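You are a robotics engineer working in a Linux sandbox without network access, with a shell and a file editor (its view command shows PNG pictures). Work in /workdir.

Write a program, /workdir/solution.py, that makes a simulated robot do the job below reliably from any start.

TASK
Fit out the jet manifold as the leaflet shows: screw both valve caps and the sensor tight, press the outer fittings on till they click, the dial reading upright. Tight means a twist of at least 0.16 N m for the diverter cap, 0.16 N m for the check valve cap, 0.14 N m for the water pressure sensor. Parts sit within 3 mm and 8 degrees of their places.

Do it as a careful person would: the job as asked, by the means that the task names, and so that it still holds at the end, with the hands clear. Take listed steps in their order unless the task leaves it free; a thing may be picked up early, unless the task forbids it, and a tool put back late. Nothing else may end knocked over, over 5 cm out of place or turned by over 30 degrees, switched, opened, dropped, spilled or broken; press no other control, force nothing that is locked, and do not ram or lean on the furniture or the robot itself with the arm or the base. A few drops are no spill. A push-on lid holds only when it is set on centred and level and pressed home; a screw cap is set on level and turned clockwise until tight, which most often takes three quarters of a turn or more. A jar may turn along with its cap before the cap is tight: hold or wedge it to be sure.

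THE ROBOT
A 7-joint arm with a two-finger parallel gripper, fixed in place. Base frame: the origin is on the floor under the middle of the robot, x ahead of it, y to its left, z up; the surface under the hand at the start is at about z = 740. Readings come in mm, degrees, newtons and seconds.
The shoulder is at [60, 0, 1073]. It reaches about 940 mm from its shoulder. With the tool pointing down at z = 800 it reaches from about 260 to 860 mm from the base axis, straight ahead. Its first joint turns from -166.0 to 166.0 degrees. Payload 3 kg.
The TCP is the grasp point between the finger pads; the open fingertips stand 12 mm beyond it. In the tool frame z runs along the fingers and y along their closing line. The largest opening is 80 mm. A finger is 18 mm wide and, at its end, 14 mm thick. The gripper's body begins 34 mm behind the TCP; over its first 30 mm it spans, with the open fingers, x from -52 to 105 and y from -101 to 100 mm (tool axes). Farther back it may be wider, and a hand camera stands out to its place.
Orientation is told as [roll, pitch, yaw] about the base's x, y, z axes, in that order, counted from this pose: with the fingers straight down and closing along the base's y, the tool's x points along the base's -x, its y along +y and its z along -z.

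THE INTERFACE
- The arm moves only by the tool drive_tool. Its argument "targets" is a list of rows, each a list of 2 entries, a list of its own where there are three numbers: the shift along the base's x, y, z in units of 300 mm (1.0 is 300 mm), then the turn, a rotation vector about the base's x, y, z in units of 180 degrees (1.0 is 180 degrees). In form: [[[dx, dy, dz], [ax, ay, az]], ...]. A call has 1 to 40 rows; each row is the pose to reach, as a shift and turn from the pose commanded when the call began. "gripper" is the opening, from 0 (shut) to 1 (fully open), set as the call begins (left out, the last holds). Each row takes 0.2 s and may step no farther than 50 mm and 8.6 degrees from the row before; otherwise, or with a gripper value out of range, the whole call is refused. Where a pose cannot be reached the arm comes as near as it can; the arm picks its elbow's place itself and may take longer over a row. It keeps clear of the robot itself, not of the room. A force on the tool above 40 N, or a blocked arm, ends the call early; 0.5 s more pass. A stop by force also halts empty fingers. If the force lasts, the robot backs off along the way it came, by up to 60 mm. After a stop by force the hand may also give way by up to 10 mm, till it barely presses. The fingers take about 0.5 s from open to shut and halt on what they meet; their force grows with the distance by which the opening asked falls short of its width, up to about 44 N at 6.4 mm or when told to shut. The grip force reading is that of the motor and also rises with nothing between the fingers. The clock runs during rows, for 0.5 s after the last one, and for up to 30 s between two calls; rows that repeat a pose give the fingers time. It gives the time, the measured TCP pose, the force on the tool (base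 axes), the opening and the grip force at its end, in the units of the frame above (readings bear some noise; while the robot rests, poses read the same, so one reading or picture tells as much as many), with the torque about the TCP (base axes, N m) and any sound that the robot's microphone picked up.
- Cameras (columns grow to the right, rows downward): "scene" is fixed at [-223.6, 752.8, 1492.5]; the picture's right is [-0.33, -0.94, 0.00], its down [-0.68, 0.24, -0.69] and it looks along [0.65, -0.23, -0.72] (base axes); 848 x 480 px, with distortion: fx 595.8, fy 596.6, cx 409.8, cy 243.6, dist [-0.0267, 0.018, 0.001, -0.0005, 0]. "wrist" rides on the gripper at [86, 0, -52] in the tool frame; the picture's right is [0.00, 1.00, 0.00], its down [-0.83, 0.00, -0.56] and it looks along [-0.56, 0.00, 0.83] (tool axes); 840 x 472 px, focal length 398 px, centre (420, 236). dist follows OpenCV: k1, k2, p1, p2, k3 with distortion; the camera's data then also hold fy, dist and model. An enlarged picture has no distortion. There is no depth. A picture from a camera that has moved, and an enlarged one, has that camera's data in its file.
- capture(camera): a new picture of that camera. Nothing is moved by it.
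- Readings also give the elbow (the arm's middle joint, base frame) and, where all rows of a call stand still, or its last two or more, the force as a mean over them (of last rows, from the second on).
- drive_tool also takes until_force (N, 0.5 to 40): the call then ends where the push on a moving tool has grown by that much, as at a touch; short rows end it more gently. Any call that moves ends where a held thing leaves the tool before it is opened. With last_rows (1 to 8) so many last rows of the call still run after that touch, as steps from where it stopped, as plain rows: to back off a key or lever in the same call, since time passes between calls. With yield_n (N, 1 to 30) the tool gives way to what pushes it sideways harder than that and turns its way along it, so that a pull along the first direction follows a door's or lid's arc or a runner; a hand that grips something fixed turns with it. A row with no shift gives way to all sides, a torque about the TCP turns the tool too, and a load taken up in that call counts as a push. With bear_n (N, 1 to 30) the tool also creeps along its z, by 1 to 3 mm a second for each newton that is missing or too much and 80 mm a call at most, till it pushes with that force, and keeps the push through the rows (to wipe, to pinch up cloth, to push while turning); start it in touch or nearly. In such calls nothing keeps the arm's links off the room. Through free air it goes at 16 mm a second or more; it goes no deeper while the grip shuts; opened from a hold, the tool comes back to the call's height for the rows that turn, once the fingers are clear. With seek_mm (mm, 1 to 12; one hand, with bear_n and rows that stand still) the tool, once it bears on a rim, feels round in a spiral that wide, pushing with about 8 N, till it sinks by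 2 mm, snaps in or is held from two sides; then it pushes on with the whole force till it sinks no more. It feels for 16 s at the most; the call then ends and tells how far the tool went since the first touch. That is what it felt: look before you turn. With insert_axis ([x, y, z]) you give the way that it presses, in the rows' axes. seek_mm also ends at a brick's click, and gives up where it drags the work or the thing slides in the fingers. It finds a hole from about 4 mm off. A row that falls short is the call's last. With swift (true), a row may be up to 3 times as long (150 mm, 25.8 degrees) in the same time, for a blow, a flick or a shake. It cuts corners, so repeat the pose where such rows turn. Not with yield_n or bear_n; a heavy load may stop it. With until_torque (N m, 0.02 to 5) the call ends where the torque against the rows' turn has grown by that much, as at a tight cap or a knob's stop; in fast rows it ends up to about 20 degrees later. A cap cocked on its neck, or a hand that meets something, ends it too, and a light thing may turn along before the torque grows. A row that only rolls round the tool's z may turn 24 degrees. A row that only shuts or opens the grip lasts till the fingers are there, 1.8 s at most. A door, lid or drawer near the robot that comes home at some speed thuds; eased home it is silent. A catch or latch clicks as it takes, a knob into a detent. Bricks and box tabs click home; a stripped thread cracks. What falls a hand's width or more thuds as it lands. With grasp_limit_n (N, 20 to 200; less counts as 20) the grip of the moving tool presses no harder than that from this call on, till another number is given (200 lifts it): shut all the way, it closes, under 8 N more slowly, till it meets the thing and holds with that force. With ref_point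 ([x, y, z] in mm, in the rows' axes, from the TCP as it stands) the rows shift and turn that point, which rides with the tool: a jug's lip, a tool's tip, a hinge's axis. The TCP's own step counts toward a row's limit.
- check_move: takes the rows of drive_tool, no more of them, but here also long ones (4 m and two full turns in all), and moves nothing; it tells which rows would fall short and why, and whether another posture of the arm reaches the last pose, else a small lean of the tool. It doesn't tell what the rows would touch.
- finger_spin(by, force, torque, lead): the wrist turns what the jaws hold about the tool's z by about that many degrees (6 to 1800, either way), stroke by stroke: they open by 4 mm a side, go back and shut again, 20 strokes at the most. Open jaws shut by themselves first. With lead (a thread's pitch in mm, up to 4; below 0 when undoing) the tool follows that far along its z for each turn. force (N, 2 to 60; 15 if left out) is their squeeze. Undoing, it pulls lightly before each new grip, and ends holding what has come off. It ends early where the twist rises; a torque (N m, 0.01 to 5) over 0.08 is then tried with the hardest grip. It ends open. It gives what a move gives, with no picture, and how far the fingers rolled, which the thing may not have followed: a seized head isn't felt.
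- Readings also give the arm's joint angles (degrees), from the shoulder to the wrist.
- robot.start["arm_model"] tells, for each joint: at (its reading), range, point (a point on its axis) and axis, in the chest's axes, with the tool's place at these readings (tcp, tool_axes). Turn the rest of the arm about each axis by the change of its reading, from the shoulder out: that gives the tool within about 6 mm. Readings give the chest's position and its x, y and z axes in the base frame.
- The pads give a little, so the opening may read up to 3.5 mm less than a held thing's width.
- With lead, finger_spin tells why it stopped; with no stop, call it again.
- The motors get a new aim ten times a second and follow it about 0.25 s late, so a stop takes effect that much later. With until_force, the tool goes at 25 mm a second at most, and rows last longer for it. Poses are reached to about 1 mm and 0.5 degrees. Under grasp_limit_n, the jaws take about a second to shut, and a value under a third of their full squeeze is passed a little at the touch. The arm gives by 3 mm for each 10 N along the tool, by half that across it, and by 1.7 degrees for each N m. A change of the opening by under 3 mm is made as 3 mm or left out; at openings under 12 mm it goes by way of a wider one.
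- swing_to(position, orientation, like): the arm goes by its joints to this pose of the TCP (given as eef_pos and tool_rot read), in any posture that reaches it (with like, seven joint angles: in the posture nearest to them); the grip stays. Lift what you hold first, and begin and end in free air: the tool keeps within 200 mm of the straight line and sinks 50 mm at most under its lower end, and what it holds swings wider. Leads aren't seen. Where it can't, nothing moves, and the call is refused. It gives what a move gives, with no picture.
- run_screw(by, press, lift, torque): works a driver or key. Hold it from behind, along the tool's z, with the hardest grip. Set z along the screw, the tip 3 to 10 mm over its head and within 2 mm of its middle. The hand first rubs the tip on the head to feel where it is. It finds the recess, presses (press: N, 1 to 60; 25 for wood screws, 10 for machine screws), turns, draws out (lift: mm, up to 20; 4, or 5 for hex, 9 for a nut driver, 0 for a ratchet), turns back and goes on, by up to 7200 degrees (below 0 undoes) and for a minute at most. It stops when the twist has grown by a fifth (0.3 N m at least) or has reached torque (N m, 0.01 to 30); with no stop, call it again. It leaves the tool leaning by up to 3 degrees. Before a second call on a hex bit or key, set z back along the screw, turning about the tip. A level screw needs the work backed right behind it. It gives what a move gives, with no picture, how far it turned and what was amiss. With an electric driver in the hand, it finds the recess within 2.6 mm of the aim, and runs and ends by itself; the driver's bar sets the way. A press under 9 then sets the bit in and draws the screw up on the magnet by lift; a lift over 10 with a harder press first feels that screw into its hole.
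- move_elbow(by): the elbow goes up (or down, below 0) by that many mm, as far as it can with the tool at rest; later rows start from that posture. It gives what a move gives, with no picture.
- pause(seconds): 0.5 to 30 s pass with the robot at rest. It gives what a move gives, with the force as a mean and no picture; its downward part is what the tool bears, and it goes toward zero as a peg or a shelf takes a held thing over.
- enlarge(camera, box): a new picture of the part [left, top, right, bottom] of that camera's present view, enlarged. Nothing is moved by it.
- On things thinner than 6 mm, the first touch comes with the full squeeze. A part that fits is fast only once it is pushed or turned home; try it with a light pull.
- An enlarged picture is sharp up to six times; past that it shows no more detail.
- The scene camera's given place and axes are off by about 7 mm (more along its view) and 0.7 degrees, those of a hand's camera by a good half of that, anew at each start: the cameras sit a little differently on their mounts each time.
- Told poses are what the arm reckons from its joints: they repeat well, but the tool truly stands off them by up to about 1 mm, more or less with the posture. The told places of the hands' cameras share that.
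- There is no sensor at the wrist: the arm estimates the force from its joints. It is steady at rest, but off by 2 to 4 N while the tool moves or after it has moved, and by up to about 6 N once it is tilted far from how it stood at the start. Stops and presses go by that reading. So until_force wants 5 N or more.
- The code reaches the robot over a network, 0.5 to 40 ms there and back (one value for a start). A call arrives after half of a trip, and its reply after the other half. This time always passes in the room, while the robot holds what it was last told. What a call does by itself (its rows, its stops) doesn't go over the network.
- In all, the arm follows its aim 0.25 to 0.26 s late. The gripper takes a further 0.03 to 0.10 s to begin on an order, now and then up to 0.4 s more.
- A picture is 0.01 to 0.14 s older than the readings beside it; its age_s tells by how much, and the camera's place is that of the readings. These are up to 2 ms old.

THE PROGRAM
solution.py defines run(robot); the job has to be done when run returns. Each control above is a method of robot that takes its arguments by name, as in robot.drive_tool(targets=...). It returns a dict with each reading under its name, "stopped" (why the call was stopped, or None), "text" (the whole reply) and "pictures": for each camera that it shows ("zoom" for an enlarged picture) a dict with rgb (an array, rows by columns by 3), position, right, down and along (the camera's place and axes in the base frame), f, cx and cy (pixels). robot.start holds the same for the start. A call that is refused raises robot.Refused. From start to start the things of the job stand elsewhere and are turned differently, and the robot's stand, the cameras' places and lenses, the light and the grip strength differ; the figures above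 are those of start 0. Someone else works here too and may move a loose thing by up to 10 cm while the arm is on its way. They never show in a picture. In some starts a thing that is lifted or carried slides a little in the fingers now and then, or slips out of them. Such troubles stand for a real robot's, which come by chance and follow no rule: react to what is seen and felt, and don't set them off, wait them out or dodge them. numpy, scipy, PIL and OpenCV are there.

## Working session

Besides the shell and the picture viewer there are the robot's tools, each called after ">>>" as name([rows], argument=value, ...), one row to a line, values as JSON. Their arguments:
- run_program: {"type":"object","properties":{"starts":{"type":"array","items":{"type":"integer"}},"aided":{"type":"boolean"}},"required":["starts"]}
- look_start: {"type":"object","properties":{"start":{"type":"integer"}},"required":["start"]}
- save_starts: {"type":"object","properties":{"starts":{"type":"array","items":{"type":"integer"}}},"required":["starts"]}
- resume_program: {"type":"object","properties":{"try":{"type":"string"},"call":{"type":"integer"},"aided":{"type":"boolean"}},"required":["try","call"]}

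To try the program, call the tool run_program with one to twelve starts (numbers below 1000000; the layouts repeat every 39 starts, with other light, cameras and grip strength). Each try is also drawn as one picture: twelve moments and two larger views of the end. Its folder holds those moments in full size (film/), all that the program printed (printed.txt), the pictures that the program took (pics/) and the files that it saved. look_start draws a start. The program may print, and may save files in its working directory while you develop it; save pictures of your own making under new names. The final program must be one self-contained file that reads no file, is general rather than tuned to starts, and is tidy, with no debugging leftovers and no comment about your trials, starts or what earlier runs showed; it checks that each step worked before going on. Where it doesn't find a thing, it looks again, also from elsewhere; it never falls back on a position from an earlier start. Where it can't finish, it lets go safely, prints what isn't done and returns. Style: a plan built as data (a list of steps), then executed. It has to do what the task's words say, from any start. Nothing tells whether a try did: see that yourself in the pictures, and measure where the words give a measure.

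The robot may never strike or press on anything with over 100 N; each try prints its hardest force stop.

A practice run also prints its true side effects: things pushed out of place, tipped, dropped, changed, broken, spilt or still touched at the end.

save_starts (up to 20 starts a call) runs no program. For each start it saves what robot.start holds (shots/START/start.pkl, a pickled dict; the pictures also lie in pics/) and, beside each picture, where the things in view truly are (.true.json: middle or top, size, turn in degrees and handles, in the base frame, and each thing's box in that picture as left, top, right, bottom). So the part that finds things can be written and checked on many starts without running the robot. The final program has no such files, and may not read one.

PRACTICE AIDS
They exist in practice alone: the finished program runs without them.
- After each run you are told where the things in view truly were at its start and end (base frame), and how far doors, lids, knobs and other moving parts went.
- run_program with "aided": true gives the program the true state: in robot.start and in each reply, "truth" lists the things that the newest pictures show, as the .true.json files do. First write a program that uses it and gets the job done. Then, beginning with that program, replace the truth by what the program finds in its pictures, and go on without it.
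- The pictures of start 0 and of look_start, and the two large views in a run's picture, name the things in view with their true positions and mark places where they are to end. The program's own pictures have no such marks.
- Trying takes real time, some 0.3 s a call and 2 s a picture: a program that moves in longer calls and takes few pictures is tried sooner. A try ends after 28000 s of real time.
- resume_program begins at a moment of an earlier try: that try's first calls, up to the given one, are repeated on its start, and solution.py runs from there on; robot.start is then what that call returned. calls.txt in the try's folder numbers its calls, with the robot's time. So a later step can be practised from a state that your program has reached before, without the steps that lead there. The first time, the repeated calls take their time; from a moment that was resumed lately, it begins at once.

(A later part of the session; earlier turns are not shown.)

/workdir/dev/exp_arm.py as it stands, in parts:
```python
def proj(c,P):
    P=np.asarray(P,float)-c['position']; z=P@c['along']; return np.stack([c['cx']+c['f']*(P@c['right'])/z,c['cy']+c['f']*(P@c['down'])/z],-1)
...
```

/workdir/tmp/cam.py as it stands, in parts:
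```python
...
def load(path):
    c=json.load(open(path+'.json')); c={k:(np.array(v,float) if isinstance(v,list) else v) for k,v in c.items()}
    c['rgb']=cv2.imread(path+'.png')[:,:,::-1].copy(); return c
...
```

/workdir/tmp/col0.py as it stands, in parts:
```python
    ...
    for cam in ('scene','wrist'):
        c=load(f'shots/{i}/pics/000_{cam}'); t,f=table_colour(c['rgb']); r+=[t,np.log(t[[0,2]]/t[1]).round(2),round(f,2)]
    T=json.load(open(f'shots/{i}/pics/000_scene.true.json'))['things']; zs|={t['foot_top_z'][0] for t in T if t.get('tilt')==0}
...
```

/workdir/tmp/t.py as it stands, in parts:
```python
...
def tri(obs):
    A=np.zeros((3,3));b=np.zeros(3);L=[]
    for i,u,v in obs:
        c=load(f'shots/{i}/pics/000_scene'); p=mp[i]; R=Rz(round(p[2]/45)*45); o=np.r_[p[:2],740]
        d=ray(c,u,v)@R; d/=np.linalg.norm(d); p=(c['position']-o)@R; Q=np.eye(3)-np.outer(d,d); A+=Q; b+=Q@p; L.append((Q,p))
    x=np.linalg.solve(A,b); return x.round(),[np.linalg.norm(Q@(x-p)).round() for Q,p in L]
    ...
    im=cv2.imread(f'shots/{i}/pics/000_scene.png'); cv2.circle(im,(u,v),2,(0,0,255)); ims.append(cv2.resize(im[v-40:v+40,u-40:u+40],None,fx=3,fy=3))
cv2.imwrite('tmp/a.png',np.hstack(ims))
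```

```bash
mkdir -p /workdir/src && cd /workdir && cat > src/a_head.py <<'EOF'
"""Fit out the jet manifold.

The manifold is found in the pictures and gives the frame that all else is told in: origin on
the table under the diverter valve, x along the pipe, y towards the leaflet, z up; mm and
degrees. Poses are 4 x 4 matrices. A part's own frame has its foot at the origin and z along
its axis. PLAN lists the steps; Fitter carries them out.
"""
import math
from collections import namedtuple
from dataclasses import dataclass

import cv2
import numpy as np
from scipy.optimize import least_squares
from scipy.spatial.transform import Rotation

cv2.setNumThreads(1)


# ---------------------------------------------------------------- geometry

X, Y, Z = np.eye(3)
DOWN = np.diag([-1., 1., -1.])


def unit(v):
    return v / np.linalg.norm(v, axis=-1, keepdims=True)


def wrap(angle, period=360):
    return (angle + period / 2) % period - period / 2


def turn(vector):
    return Rotation.from_rotvec(vector, degrees=True).as_matrix()


def turn_of(rot):
    return Rotation.from_matrix(rot).as_rotvec(degrees=True)


def about(axis, angles):
    return turn(np.multiply.outer(np.asarray(angles, float), axis))


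def pose(place=(0, 0, 0), rot=np.eye(3)):
    """One pose, or an array of them where place or rot are arrays."""
    place = np.asarray(place, float)
    out = np.zeros(np.broadcast_shapes(place.shape[:-1], rot.shape[:-2]) + (4, 4))
    out[..., :3, :3], out[..., :3, 3], out[..., 3, 3] = rot, place, 1
    return out


def inverse(frame):
    return np.linalg.inv(frame)


def carry(frame, points):
    """Points (n, 3) of a frame, or of each of many frames, told in the outer frame."""
    return np.asarray(points) @ frame[..., :3, :3].swapaxes(-1, -2) + frame[..., None, :3, 3]


def raised(frame, by):
    return pose(np.multiply.outer(np.asarray(by, float), Z)) @ frame


def grid(*axes):
    return np.stack(np.meshgrid(*axes, indexing="ij"), -1).reshape(-1, len(axes)).astype(float)


def circle(radius, height, count=24):
    angles = np.linspace(0, 2 * np.pi, count, endpoint=False)
    return np.c_[radius * np.cos(angles), radius * np.sin(angles), np.full(count, height)]


def lean_of(frame):
    return np.degrees(np.arccos(np.clip(frame[..., 2, 2], -1, 1)))


def heading_of(vector):
    return np.degrees(np.arctan2(vector[..., 1], vector[..., 0]))


EOF
cat > src/b_things.py <<'EOF'
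# ---------------------------------------------------------------- the things

Solid = namedtuple("Solid", "corners colour")


def drum(low, high, radius, colour, top=None, sides=24):
    return Solid(np.vstack([circle(radius, low, sides), circle(top or radius, high, sides)]),
                 colour)


def block(xs, ys, zs, colour):
    return Solid(grid(xs, ys, zs), colour)


def moved(solids, frame):
    return [Solid(carry(frame, s.corners), s.colour) for s in solids]


def post(x, y, *drums):
    return moved(drums, pose([x, y, 0]))


@dataclass(frozen=True, eq=False)
class Kind:
    name: str
    solids: tuple

    @property
    def corners(self):
        return np.vstack([s.corners for s in self.solids])


GATE = Kind("diverter gate", (
    drum(0, 40, 20.5, "grey"), drum(40, 65, 5, "grey"), drum(65, 77, 4, "grey")))
GLAND = Kind("stem gland", (
    drum(0, 3, 20, "yellow"), drum(3, 6, 20.3, "black"), drum(6, 9, 20, "yellow"),
    drum(9, 22, 9, "yellow")))
DIVERTER_CAP = Kind("diverter cap", (drum(0, 16, 30, "black"),))
HANDWHEEL = Kind("valve handwheel", (
    drum(0, 12.5, 10, "sky"), drum(12.5, 22, 18, "sky"), drum(22, 24, 18, "sky", 16)))
POPPET = Kind("check valve poppet", (
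    drum(0, 2, 14.5, "black"), drum(2, 6, 14.5, "green"), drum(6, 46, 6, "green")))
SPRING = Kind("coil spring", (drum(0, 38, 10.3, "steel"),))
CHECK_CAP = Kind("check valve cap", (drum(0, 26, 24, "grey"), drum(26, 30, 24, "grey", 20)))
BARB = Kind("hose barb", (
    drum(0, 5.5, 9.5, "orange"), drum(5.5, 8, 9.6, "black"), drum(8, 13, 9.5, "orange"),
    drum(13, 21.5, 13.5, "orange", sides=6), drum(21.5, 27.5, 7.3, "orange"),
    drum(27.5, 52, 8.1, "orange")))
STOPPER = Kind("blanking stopper", (
    drum(0, 13, 9.5, "black"), drum(13, 21, 13.5, "black", sides=6), drum(21, 36, 11, "black")))
GAUGE = Kind("pressure gauge", (
    drum(0, 14, 5.5, "brass"), drum(14, 22, 8, "brass"), drum(22, 39, 21, "chrome"),
    drum(39, 40, 19.5, "white")))
SENSOR = Kind("water pressure sensor", (
    drum(0, 10, 5.4, "brass"), drum(10, 17, 8.5, "brass"), drum(17, 42, 15, "cream")))
DRAIN_CAP = Kind("drain cap", (drum(0, 17, 9.5, "red"), drum(17, 19, 9.5, "red", 7.5)))

EOF
cat > tmp/col1.py <<'EOF'
import sys,json,pickle
exec(open('src/a_head.py').read()); exec(open('src/b_things.py').read())
sys.path.insert(0,'tmp'); from cam import load,proj
KINDS={k.name:k for k in (GATE,GLAND,DIVERTER_CAP,HANDWHEEL,POPPET,SPRING,CHECK_CAP,BARB,STOPPER,GAUGE,SENSOR,DRAIN_CAP)}
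def true_pose(t):
    k=KINDS[t['name']]; L=t['size'][2]
    if t['tilt']<20: R=about(Z,t['yaw'])
    else: R=about(Z,t['yaw']+(-180 if k is SENSOR else -90))@about(Y,t['tilt'])@about(Z,90)
    return pose(np.array(t['centre'])-R[:,2]*L/2,R)
def table_colour(rgb):
    im=cv2.blur(rgb,(3,3)).reshape(-1,3)[::7].astype(np.float32)+1
    u,v=np.log(im[:,0]/im[:,1]),np.log(im[:,2]/im[:,1])
    g=(u+v<-.14)&(u<-.04)&(v<.02)&(u>-.45)&(v>-.35)&(im[:,1]>50)
    c=np.median(u[g]),np.median(v[g]); g&=(abs(u-c[0])<.05)&(abs(v-c[1])<.05)
    return np.median(im[g],0)
S={}
for i in range(40):
  for cam in ('scene','wrist'):
    c=load(f'shots/{i}/pics/000_{cam}'); im=c['rgb']/table_colour(c['rgb'])*[.84,1,.88]
    for t in json.load(open(f'shots/{i}/pics/000_{cam}.true.json'))['things']:
        if t['name'] not in KINDS: continue
        k=KINDS[t['name']]; P=true_pose(t); q=proj(c,carry(P,k.corners)); b=np.array(t['box'])
        if b[0]<2 or b[1]<2 or b[2]>835 or b[3]>465 or abs((b[2:]-b[:2])-np.ptp(q,axis=0)).max()>7: continue
        d=(b[:2]+b[2:])/2-(q.min(0)+q.max(0))/2; lab=np.zeros(im.shape[:2],np.uint8); so=moved(k.solids,P)
        for j in np.argsort([-np.linalg.norm(s.corners.mean(0)-c['position']) for s in so]):
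            cv2.fillConvexPoly(lab,cv2.convexHull(((proj(c,so[j].corners)+d-.5)*16).astype(np.int32)),int(1+[s.colour for s in so].index(so[j].colour)),8,4)
        for j,s in enumerate(so):
            m=cv2.erode((lab==j+1).astype(np.uint8),np.ones((5,5)))>0
            S.setdefault(s.colour,[]).append(im[m])
img=np.full((1000,1800,3),255,np.uint8)
COL=dict(grey=(120,120,120),yellow=(0,200,220),black=(0,0,0),sky=(255,160,40),green=(0,160,0),steel=(200,0,200),orange=(0,120,255),brass=(0,110,140),chrome=(200,200,0),white=(255,0,0),cream=(150,150,255),red=(0,0,220))
for n,v in S.items():
    v=np.vstack(v); s=v.sum(1)+.3; a=(v[:,0]-v[:,1])/s; b=(v[:,2]-v[:,1])/s; l=np.log(s/3)
    print(n,len(v),*[np.percentile(f,[5,25,50,75,95]).round(2) for f in (a,b,l)])
    for j in np.random.default_rng(0).integers(len(v),size=1500):
        cv2.circle(img,(int(400+a[j]*1000),int(350-b[j]*1300)),1,COL[n],-1); cv2.circle(img,(int(1400+(a[j]-b[j])*400),int(250-l[j]*350)),1,COL[n],-1)
cv2.imwrite('tmp/a.png',img)
EOF
python3 tmp/col1.py
```

```text
Traceback (most recent call last):
  File "/workdir/tmp/col1.py", line 22, in <module>
    k=KINDS[t['name']]; P=true_pose(t); q=proj(c,carry(P,k.corners)); b=np.array(t['box'])
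                                                                                 ~^^^^^^^
KeyError: 'box'
```

View /workdir/tmp/a.png

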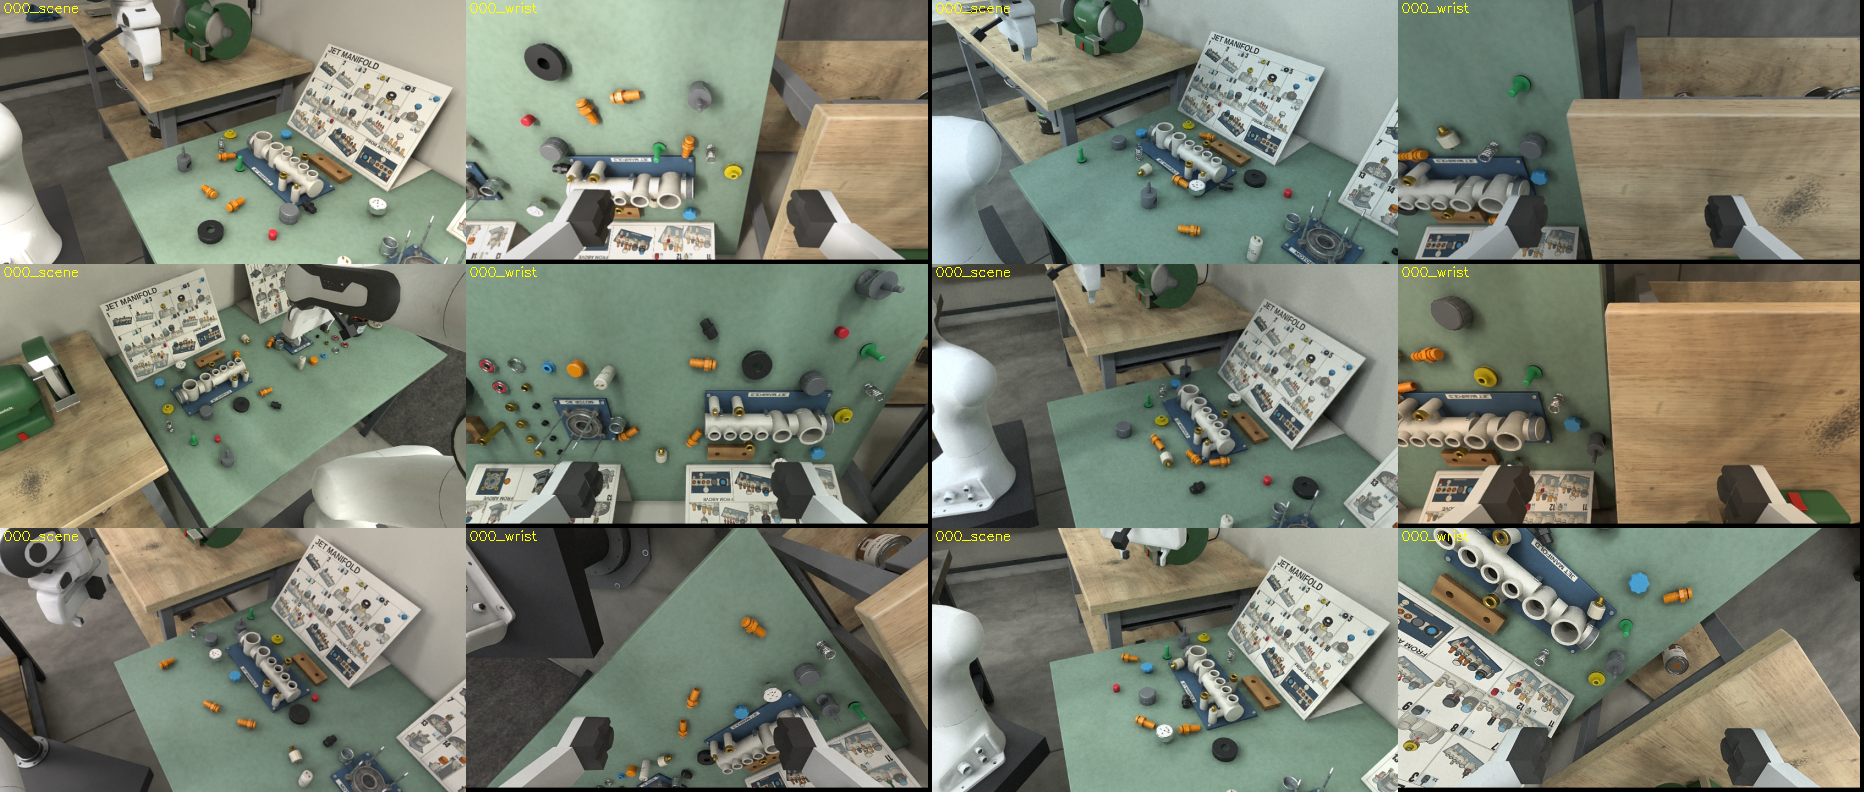

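```bash
cd /workdir; sed -i "s/if t\['name'\] not in KINDS: continue/if t['name'] not in KINDS or 'box' not in t: continue/" tmp/col1.py; python3 tmp/col1.py
```

```text
grey 151709 [-0.03 -0.02 -0.01 -0.01 -0.01] [-0.01 -0.    0.    0.01  0.01] [-0.79 -0.51 -0.33 -0.19 -0.08]
yellow 30135 [0.02 0.04 0.04 0.05 0.06] [-0.38 -0.35 -0.33 -0.31 -0.26] [-0.74 -0.27 -0.12 -0.01  0.13]
black 113633 [-0.05 -0.02 -0.01 -0.    0.  ] [-0.03 -0.01 -0.01  0.    0.01] [-1.37 -1.01 -0.91 -0.84 -0.58]
green 22132 [-0.31 -0.29 -0.27 -0.25 -0.2 ] [-0.2  -0.18 -0.18 -0.16 -0.13] [-0.8  -0.59 -0.45 -0.33 -0.16]
steel 20186 [-0.04 -0.02 -0.01 -0.    0.  ] [-0.04 -0.03 -0.02 -0.01  0.  ] [-0.82 -0.53 -0.34 -0.09  0.4 ]
sky 22508 [-0.18 -0.17 -0.16 -0.16 -0.14] [0.08 0.09 0.1  0.1  0.11] [-0.59 -0.21 -0.08  0.01  0.11]
orange 58132 [0.11 0.17 0.2  0.21 0.25] [-0.27 -0.24 -0.22 -0.19 -0.14] [-0.59 -0.28 -0.11  0.02  0.2 ]
brass 3174 [0.   0.04 0.07 0.08 0.11] [-0.25 -0.21 -0.19 -0.16 -0.04] [-0.98 -0.65 -0.48 -0.16  0.35]
chrome 7844 [-0.06 -0.06 -0.05 -0.04  0.03] [-0.06 -0.04 -0.04 -0.03  0.03] [-0.9  -0.51 -0.33 -0.2  -0.11]
white 21231 [-0.01 -0.    0.    0.01  0.02] [-0.02 -0.02 -0.01 -0.01  0.  ] [-0.06  0.32  0.42  0.49  0.56]
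cream 18156 [-0.01  0.    0.01  0.01  0.02] [-0.05 -0.04 -0.03 -0.03 -0.02] [-0.3   0.14  0.3   0.39  0.46]
red 9409 [0.27 0.35 0.39 0.42 0.44] [0.   0.02 0.02 0.03 0.04] [-0.81 -0.52 -0.31 -0.21 -0.05]
```

View /workdir/tmp/a.png

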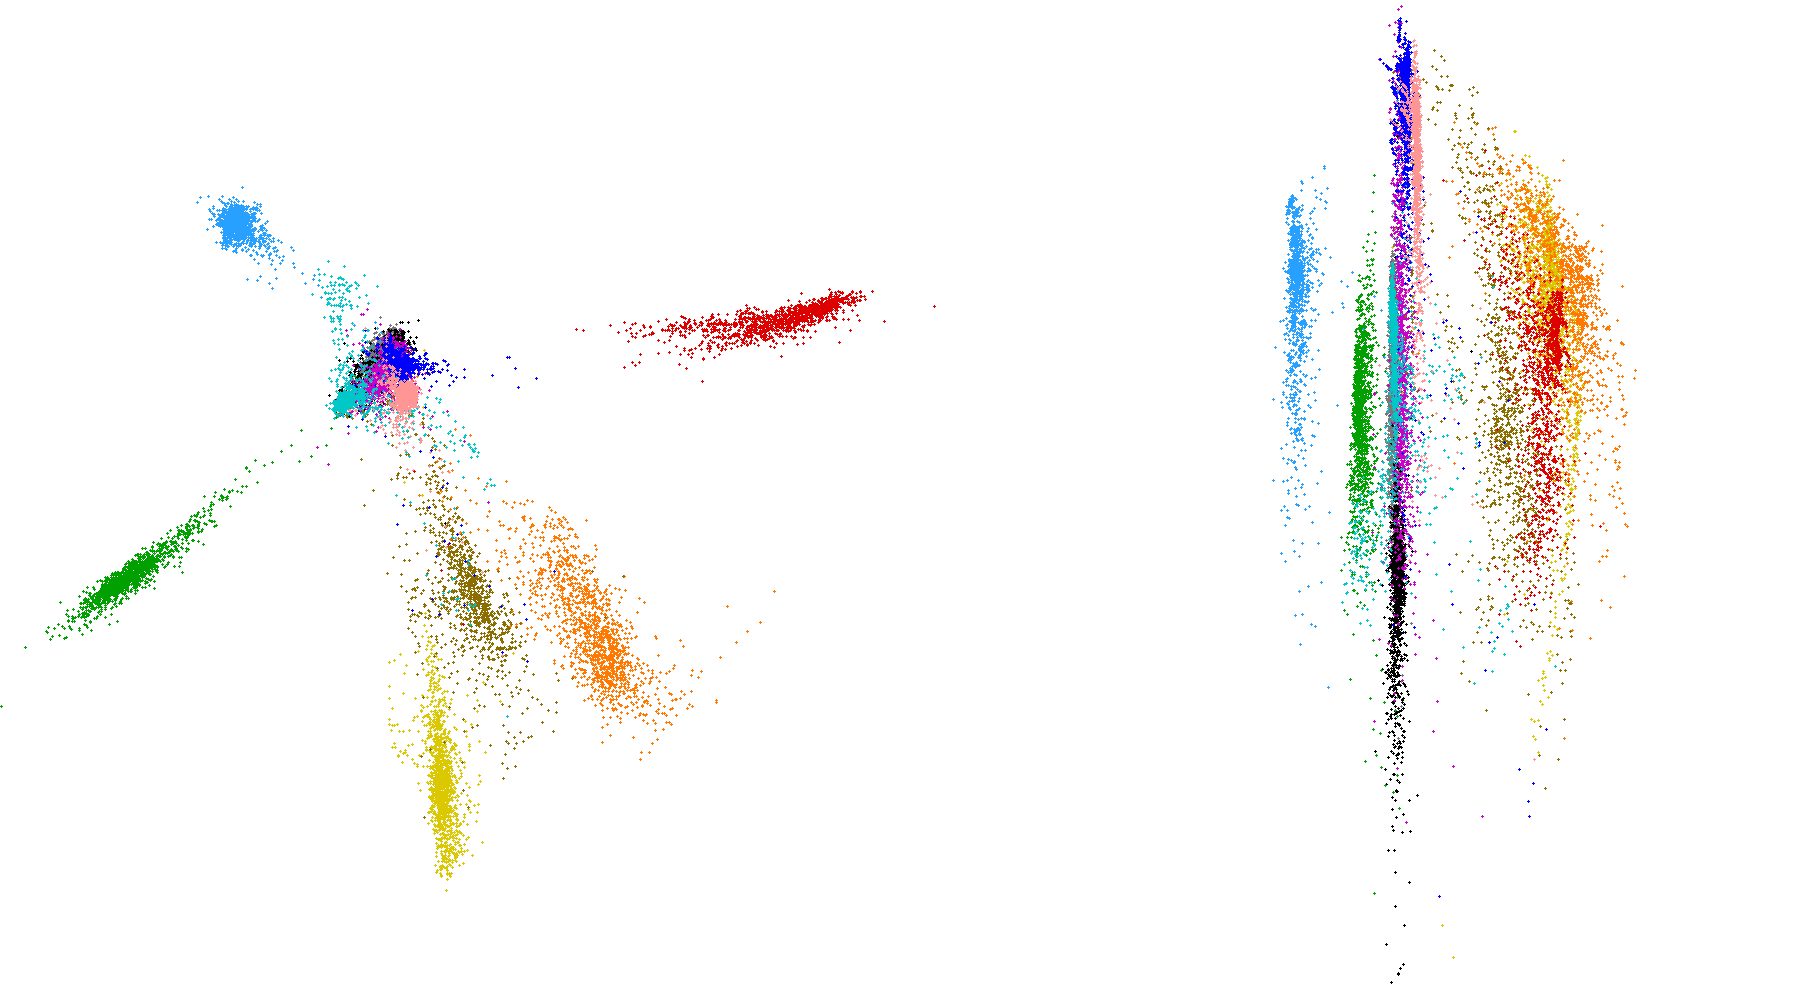

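```bash
cd /workdir && cat >> src/b_things.py <<'EOF'
ALONG_X = pose([0, 0, 38], about(Y, 90))
PORTS = (108, 142, 176, 210)
GAUGE_SOCKET, SENSOR_SOCKET, NIPPLE = (125, 52), (159.5, -50), (210, -50)
PLATE = block((-53, 229), (-71, 71), (0, 8), "navy")
MANIFOLD = (
    *moved([drum(-65, -48, 27, "grey"), drum(-48, -20, 24, "white"), drum(20, 50, 22, "white"),
            *(drum(x, x + 39, 24, "white") for x in range(81, 200, 39))], ALONG_X),
    *post(0, 0, drum(8, 72, 26, "white")), *post(64, 0, drum(8, 72, 20, "white")),
    *(s for x in PORTS for s in post(x, 0, drum(58, 72, 14, "white"))),
    *post(*GAUGE_SOCKET, drum(8, 48, 10.5, "white"), drum(48, 56, 10.5, "brass")),
    *post(*SENSOR_SOCKET, drum(8, 46, 10.5, "white"), drum(46, 54, 10.5, "brass")),
    *post(*NIPPLE, drum(8, 46.5, 10.5, "white"), drum(46.5, 57.5, 4.5, "brass")),
    *(block((x - 7, x + 7), (y * .4, y), (28, 42), "white")
      for x, y in (GAUGE_SOCKET, SENSOR_SOCKET, NIPPLE)))
LABEL = block((42, 133), (-69, -59), (8, 8.5), "white")
STAND = block((96, 221), (98, 146), (0, 17), "wood")


EOF
cat > src/d_picture.py <<'EOF'
# ---------------------------------------------------------------- pictures

# A colour: its hue (red less green, blue less green) and log brightness beside the table's,
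# then how far these spread along the hue, across it, and in brightness.
COLOURS = {
    "table": (-.053, -.040, -.15, .010, .009, .40),
    "navy": (-.090, .075, -.65, .025, .012, .30),
    "wood": (.120, -.110, -.30, .025, .012, .35),
    "white": (.000, -.016, .25, .010, .009, .25),
    "cream": (.008, -.034, .20, .009, .008, .25),
    "grey": (-.015, .001, -.38, .010, .008, .22),
    "steel": (-.012, -.016, -.25, .012, .010, .45),
    "chrome": (-.040, -.030, -.35, .035, .030, .35),
    "black": (-.014, -.005, -1.05, .016, .011, .22),
    "brass": (.065, -.190, -.40, .045, .022, .45),
    "yellow": (.042, -.325, -.20, .040, .012, .35),
    "orange": (.190, -.215, -.15, .045, .020, .35),
    "red": (.370, .022, -.35, .060, .015, .35),
    "green": (-.265, -.170, -.45, .045, .012, .30),
    "sky": (-.162, .098, -.15, .020, .012, .25),
}


def likeness(shades, colour):
    """From 0 to 1, how well shades (..., 3) go with a colour."""
    red, blue, light, along, across, spread = COLOURS[colour]
    c, s = unit(np.array([red, blue]))
    weights = np.array([[c / along, -s / across, 0], [s / along, c / across, 0],
                        [0, 0, 1 / spread]], np.float32)
    off = (shades - np.float32([red, blue, light])) @ weights
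    return 1 / (1 + np.square(np.square(np.einsum("...i,...i", off, off) / 9)))


def table_colour(rgb):
    """The table's colour in a picture, or None where too little of the table shows."""
    pixels = cv2.blur(rgb, (3, 3)).reshape(-1, 3)[::7] + 1.
    hue = np.log(pixels[:, ::2] / pixels[:, 1:2])
    green = ((hue.sum(1) < -.14) & (hue < [-.04, .02]).all(1) & (hue > [-.45, -.35]).all(1)
             & (pixels[:, 1] > 50))
    if green.any():
        green &= (abs(hue - np.median(hue[green], 0)) < .05).all(1)
    return np.median(pixels[green], 0) if green.mean() > .03 else None


class Picture:
    """A picture without distortion, its colours told against the table's."""

    def __init__(self, data, table):
        self.told = pose(data["position"], np.stack([data["right"], data["down"], data["along"]], 1))
        self.focal, self.centre = data["f"], np.array([data["cx"], data["cy"]]) - .5
        rgb = data["rgb"]
        if "dist" in data:
            lens = np.array([[self.focal, 0, self.centre[0]], [0, self.focal, self.centre[1]], Z])
            real = lens.copy()
            real[1, 1] = data["fy"]
            rgb = cv2.undistort(rgb, real, np.array(data["dist"]), None, lens)
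        self.size = np.array(rgb.shape[1::-1])
        self.table = table_colour(rgb)
        if self.table is None:
            self.table = table
        rgb = cv2.GaussianBlur(np.float32(rgb * ([.84, 1, .88] / self.table)), (0, 0), .6)
        total = rgb.sum(2) + .3
        self.shades = np.dstack([(rgb[..., 0] - rgb[..., 1]) / total,
                                 (rgb[..., 2] - rgb[..., 1]) / total, np.log(total / 3)])
        self.camera = self.told

    def project(self, points, camera=None):
        camera = self.camera if camera is None else camera
        local = (points - camera[:3, 3]) @ camera[:3, :3]
        return self.centre + self.focal * local[..., :2] / np.maximum(local[..., 2:], 10)

    def distance(self, points):
        return np.linalg.norm(points - self.camera[:3, 3], axis=-1)

    def holds(self, pixels):
        return ((pixels >= 0) & (pixels <= self.size - 1)).all(-1)

    def sample(self, pixels):
        """Shades at pixels (n, m, 2)."""
        return cv2.remap(self.shades, np.float32(pixels), None, cv2.INTER_LINEAR,
                         borderMode=cv2.BORDER_REPLICATE)


def fill(canvas, pixels, value):
    cv2.fillConvexPoly(canvas, cv2.convexHull(np.int32(pixels * 16 + .5)), value, cv2.LINE_8, 4)


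EOF
cat > tmp/lib.py <<'EOF'
import sys,json,pickle,glob,time,os
for f in sorted(glob.glob('/workdir/src/[a-x]_*.py')): exec(compile(open(f).read(),f,'exec'))
np.set_printoptions(suppress=True,linewidth=200)
KINDS={k.name:k for k in (GATE,GLAND,DIVERTER_CAP,HANDWHEEL,POPPET,SPRING,CHECK_CAP,BARB,STOPPER,GAUGE,SENSOR,DRAIN_CAP)}
def true_pose(t):
    k=KINDS[t['name']]; L=t['size'][2]
    if t['tilt']<20: R=about(Z,t['yaw'])
    else: R=about(Z,t['yaw']+(-180 if k is SENSOR else -90))@about(Y,t['tilt'])@about(Z,90)
    return pose(np.array(t['centre'])-R[:,2]*L/2,R)
def start(i): return pickle.load(open(f'/workdir/shots/{i}/start.pkl','rb'))
def truth(i):
    T={}
    for cam in ('scene','wrist'):
        for t in json.load(open(f'/workdir/shots/{i}/pics/000_{cam}.true.json'))['things']:
            if 'centre' in t: T[t['name'],tuple(t['centre'])]=t
    return list(T.values())
def montage(ims,cols,path):
    h=max(i.shape[0] for i in ims); w=max(i.shape[1] for i in ims); rows=-(-len(ims)//cols); out=np.zeros((h*rows,w*cols,3),np.uint8)
    for k,i in enumerate(ims): out[k//cols*h:k//cols*h+i.shape[0],k%cols*w:k%cols*w+i.shape[1]]=i
    cv2.imwrite(path,out[...,::-1])
EOF
cat > tmp/f1.py <<'EOF'
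exec(open('tmp/lib.py').read())
def find(pic,verbose=False):
    sc=4; small=cv2.resize(pic.shades,None,fx=1/sc,fy=1/sc,interpolation=cv2.INTER_AREA)
    like={c:cv2.resize(likeness(pic.shades,c),None,fx=1/sc,fy=1/sc,interpolation=cv2.INTER_AREA) for c in ('navy','white','table')}
    gain=[np.zeros_like(like['navy']),like['navy']-np.maximum(like['table'],.3),like['white']-np.maximum(like['table'],.5)]
    white=np.vstack([s.corners[::3] for s in MANIFOLD[:13]])
    def score(v):
        M=pose([v[0],v[1],740],about(Z,v[2]))@pose([-88,0,0]); lab=np.zeros(gain[0].shape,np.uint8)
        fill(lab,(pic.project(carry(M,PLATE.corners))+.5)/sc-.5,1); fill(lab,(pic.project(carry(M,white))+.5)/sc-.5,2)
        return -(cv2.sumElems(gain[1][lab==1])[0]+cv2.sumElems(gain[2][lab==2])[0]) if lab.any() else 0
    g=grid(np.arange(-1000,1000,25),np.arange(-1000,1000,25),[748]); r=np.linalg.norm(g[:,:2],axis=1); g=g[(r>350)&(r<1000)]
    q=pic.project(g); g=g[pic.holds(q)]; q=np.int32(pic.project(g)/sc)
    near=cv2.GaussianBlur(like['navy'],(0,0),5)*cv2.GaussianBlur(like['white'],(0,0),3); g=g[np.argsort(-near[q[:,1],q[:,0]])[:150]]
    H=[(x,y,heading_of(np.array([x,y]))-90+d) for x,y,_ in g for d in range(-60,61,12)]
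    v=np.array(min(H,key=score))
    from scipy.optimize import minimize
    r=minimize(score,v,method='Nelder-Mead',options=dict(initial_simplex=v+np.vstack([np.zeros(3),np.diag([15,15,6])]),xatol=.5,fatol=.5))
    M=pose([r.x[0],r.x[1],740],about(Z,r.x[2]))@pose([-88,0,0])
    return M,-r.fun*sc*sc*(pic.distance(M[:3,3])/pic.focal)**2
out={}
for i in range(39):
    t0=time.time(); pic=Picture(start(i)['pictures']['scene'],None); M,s=find(pic); T=truth(i); yaw=heading_of(M[:3,0]); y0=round(yaw/45)*45; R=about(Z,y0)
    ex=[np.r_[t['centre'][:2],0]-R@o for t in T for n,o in (('small capacitor',[433.6,-120,0]),('gauge stand',[158.6,122,0])) if t['name']==n]
    a=carry(M,grid(np.arange(0,200,10),[-50,-40],[8])); sh=pic.sample(pic.project(a)[None])[0]
    print(i,M[:2,3].round(),round(yaw,1),round(s),[e[:2].round(1) for e in ex],np.median(sh,0).round(3),round(time.time()-t0,1))
    out[i]=(*(ex[0][:2] if ex else M[:2,3]),y0,bool(ex))
pickle.dump(out,open('tmp/mpose.pkl','wb'))
EOF
python3 tmp/f1.py
```

```text
0 [531. 896.] -58.8 8280 [array([338.3, 673.5])] [ 0.009 -0.019  0.1  ] 0.3
1 [961. 162.] -97.4 7578 [array([665. , 236.6])] [-0.003 -0.018 -0.422] 0.3
2 [665. 740.] -47.1 9495 [] [-0.008 -0.01  -0.275] 0.3
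3 [329. 675.] -45.9 11041 [] [-0.069  0.066 -0.428] 0.3
4 [933. 145.] -84.1 8216 [array([665. , 136.6])] [-0.    -0.01  -0.165] 0.3
5 [976.  39.] -78.2 9374 [] [-0.005 -0.014 -0.072] 0.3
6 [951. 251.] -91.6 9486 [] [ 0.008 -0.019 -0.316] 0.3
7 [970.  57.] -81.9 7778 [] [ 0.001 -0.012  0.041] 0.3
8 [972.  46.] -101.4 7923 [array([665. ,  86.6])] [-0.001 -0.022 -0.042] 0.2
9 [ 774. -576.] -129.9 9979 [] [-0.009 -0.011 -0.258] 0.3
10 [1013.  230.] -96.3 8292 [array([715. , 236.6])] [ 0.009 -0.018  0.089] 0.3
11 [979. -34.] -93.4 11064 [] [ 0.007 -0.016 -0.331] 0.3
12 [342. 680.] -44.6 7341 [array([338.3, 673.5])] [-0.071  0.059 -0.559] 0.3
13 [580. 781.] -28.9 8936 [] [ 0.009 -0.014  0.089] 0.3
14 [736. 147.] -90.7 11744 [] [-0.078  0.064 -0.419] 0.3
15 [526. 815.] -36.6 8069 [] [-0.001 -0.013 -0.23 ] 0.3
16 [957.  86.] -78.1 8154 [array([715. ,  86.6])] [ 0.002 -0.013 -0.036] 0.3
17 [960.  67.] -90.9 9061 [array([665. , 136.6])] [ 0.005 -0.024 -0.282] 0.3
18 [938. 152.] -73.3 9716 [] [-0.005 -0.009 -0.259] 0.3
19 [961.  -8.] -98.2 7820 [array([665. ,  86.6])] [ 0.005 -0.017  0.061] 0.2
20 [986.  78.] -107.6 8095 [array([665. , 136.6]), array([665. , 136.6])] [-0.003 -0.017  0.149] 0.3
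21 [998. 120.] -101.0 7346 [array([665. , 136.6])] [ 0.001 -0.022 -0.075] 0.3
22 [952. 103.] -82.5 10231 [] [-0.007 -0.011 -0.32 ] 0.2
23 [644. 774.] -42.1 9833 [] [-0.006 -0.01  -0.18 ] 0.2
24 [949. 198.] -86.8 9341 [] [-0.002 -0.018 -0.247] 0.2
25 [964. 145.] -84.8 9170 [] [ 0.006 -0.017 -0.183] 0.2
26 [701. 693.] -39.1 10175 [] [-0.012 -0.006 -0.299] 0.2
27 [416. 602.] -44.5 6638 [array([409.3, 602.5])] [-0.074  0.061 -0.529] 0.2
28 [685. 722.] -48.3 9108 [] [ 0.001 -0.018 -0.306] 0.3
29 [679.  35.] -91.9 8916 [] [-0.074  0.069 -0.394] 0.3
30 [628. 847.] -64.2 9852 [array([373.3, 637.5])] [ 0.003 -0.014  0.127] 0.3
31 [347. 688.] -48.1 7109 [array([338.3, 673.5])] [-0.074  0.06  -0.465] 0.3
32 [604. 831.] -55.4 8118 [] [ 0.001 -0.015 -0.211] 0.3
33 [679.  87.] -92.4 9212 [] [-0.072  0.069 -0.388] 0.3
34 [676.  87.] -90.3 7303 [array([665. ,  86.6])] [-0.076  0.063 -0.527] 0.3
35 [651.  80.] -89.2 9548 [] [-0.076  0.069 -0.411] 0.3
36 [927.  83.] -86.1 8371 [] [-0.004 -0.012 -0.258] 0.3
37 [346. 696.] -46.9 9519 [] [-0.078  0.064 -0.42 ] 0.3
38 [1003.  -61.] -102.6 8236 [array([715. ,  86.6])] [ 0.001 -0.012  0.308] 0.3
```

```bash
cd /workdir && sed -i 's/"navy": (-.090, .075, -.65, .025, .012, .30)/"navy": (-.075, .065, -.55, .015, .011, .30)/' src/d_picture.py && python3 - <<'EOF'
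s=open('tmp/f1.py').read()
a=s.index("    def score(v):"); b=s.index("    g=grid(")
s=s[:a]+'''    rim=block((-78,254),(-96,96),(0,0),'table').corners
    def score(v):
        M=pose([v[0],v[1],740],about(Z,v[2]))@pose([-88,0,0]); lab=np.zeros(gain[0].shape,np.uint8)
        for k,c in enumerate((rim,PLATE.corners,white)): fill(lab,(pic.project(carry(M,c))+.5)/sc-.5,k+1)
        return -np.prod([cv2.mean(like[c],np.uint8(lab==k+1))[0] for k,c in enumerate(('table','navy','white'))])
'''+s[b:]
s=s.replace("fatol=.5","fatol=.001").replace("-r.fun*sc*sc*(pic.distance(M[:3,3])/pic.focal)**2","-r.fun*100").replace("[:150]","[:400]").replace("near=cv2.GaussianBlur(like['navy'],(0,0),5)*cv2.GaussianBlur(like['white'],(0,0),3)","near=cv2.GaussianBlur(like['navy'],(0,0),5)*cv2.GaussianBlur(like['white'],(0,0),3)*cv2.GaussianBlur(like['table'],(0,0),10)")
s=s.replace("np.median(sh,0).round(3),","")
open('tmp/f1.py','w').write(s)
EOF
python3 tmp/f1.py
```

```text
0 [325. 650.] -45.4 28 [array([338.3, 673.5])] 0.7
1 [664. 241.] -90.1 25 [array([665. , 236.6])] 0.7
2 [452. 564.] -46.6 32 [] 0.8
3 [329. 675.] -46.2 34 [] 0.8
4 [677. 138.] -92.1 37 [array([665. , 136.6])] 0.7
5 [715.  -7.] -94.0 24 [] 0.8
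6 [661. 278.] -89.7 30 [] 0.7
7 [713.  32.] -92.3 29 [] 0.7
8 [664.  81.] -90.9 22 [array([665. ,  86.6])] 0.8
9 [ 574. -386.] -135.6 32 [] 0.7
10 [713. 237.] -91.7 33 [array([715. , 236.6])] 0.8
11 [675.  38.] -91.0 38 [] 0.7
12 [341. 677.] -44.2 38 [array([338.3, 673.5])] 0.7
13 [409. 583.] -46.5 31 [] 0.8
14 [737. 148.] -91.0 41 [] 0.8
15 [358. 615.] -45.7 25 [] 0.7
16 [711.  97.] -89.8 28 [array([715. ,  86.6])] 0.8
17 [665. 133.] -90.3 29 [array([665. , 136.6])] 0.7
18 [679. 140.] -93.1 34 [] 0.7
19 [665.  90.] -91.3 25 [array([665. ,  86.6])] 0.8
20 [657. 127.] -91.0 31 [array([665. , 136.6]), array([665. , 136.6])] 0.7
21 [664. 114.] -89.4 31 [array([665. , 136.6])] 0.8
22 [670. 141.] -90.2 39 [] 0.7
23 [414. 613.] -46.9 31 [] 0.8
24 [662. 180.] -91.5 38 [] 0.7
25 [664. 138.] -92.9 27 [] 0.8
26 [425. 591.] -46.1 37 [] 0.8
27 [416. 601.] -44.4 26 [array([409.3, 602.5])] 0.7
28 [475. 526.] -45.3 35 [] 0.8
29 [677.  35.] -91.2 37 [] 0.7
30 [389. 630.] -45.1 37 [array([373.3, 637.5])] 0.8
31 [347. 684.] -46.7 24 [array([338.3, 673.5])] 0.7
32 [338. 673.] -44.5 28 [] 0.7
33 [679.  83.] -93.6 28 [] 0.7
34 [675.  86.] -90.5 33 [array([665. ,  86.6])] 0.7
35 [653.  81.] -91.3 37 [] 0.7
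36 [657.  71.] -90.6 31 [] 0.7
37 [348. 683.] -45.5 34 [] 0.7
38 [707. 109.] -89.8 31 [array([715. ,  86.6])] 0.7
```

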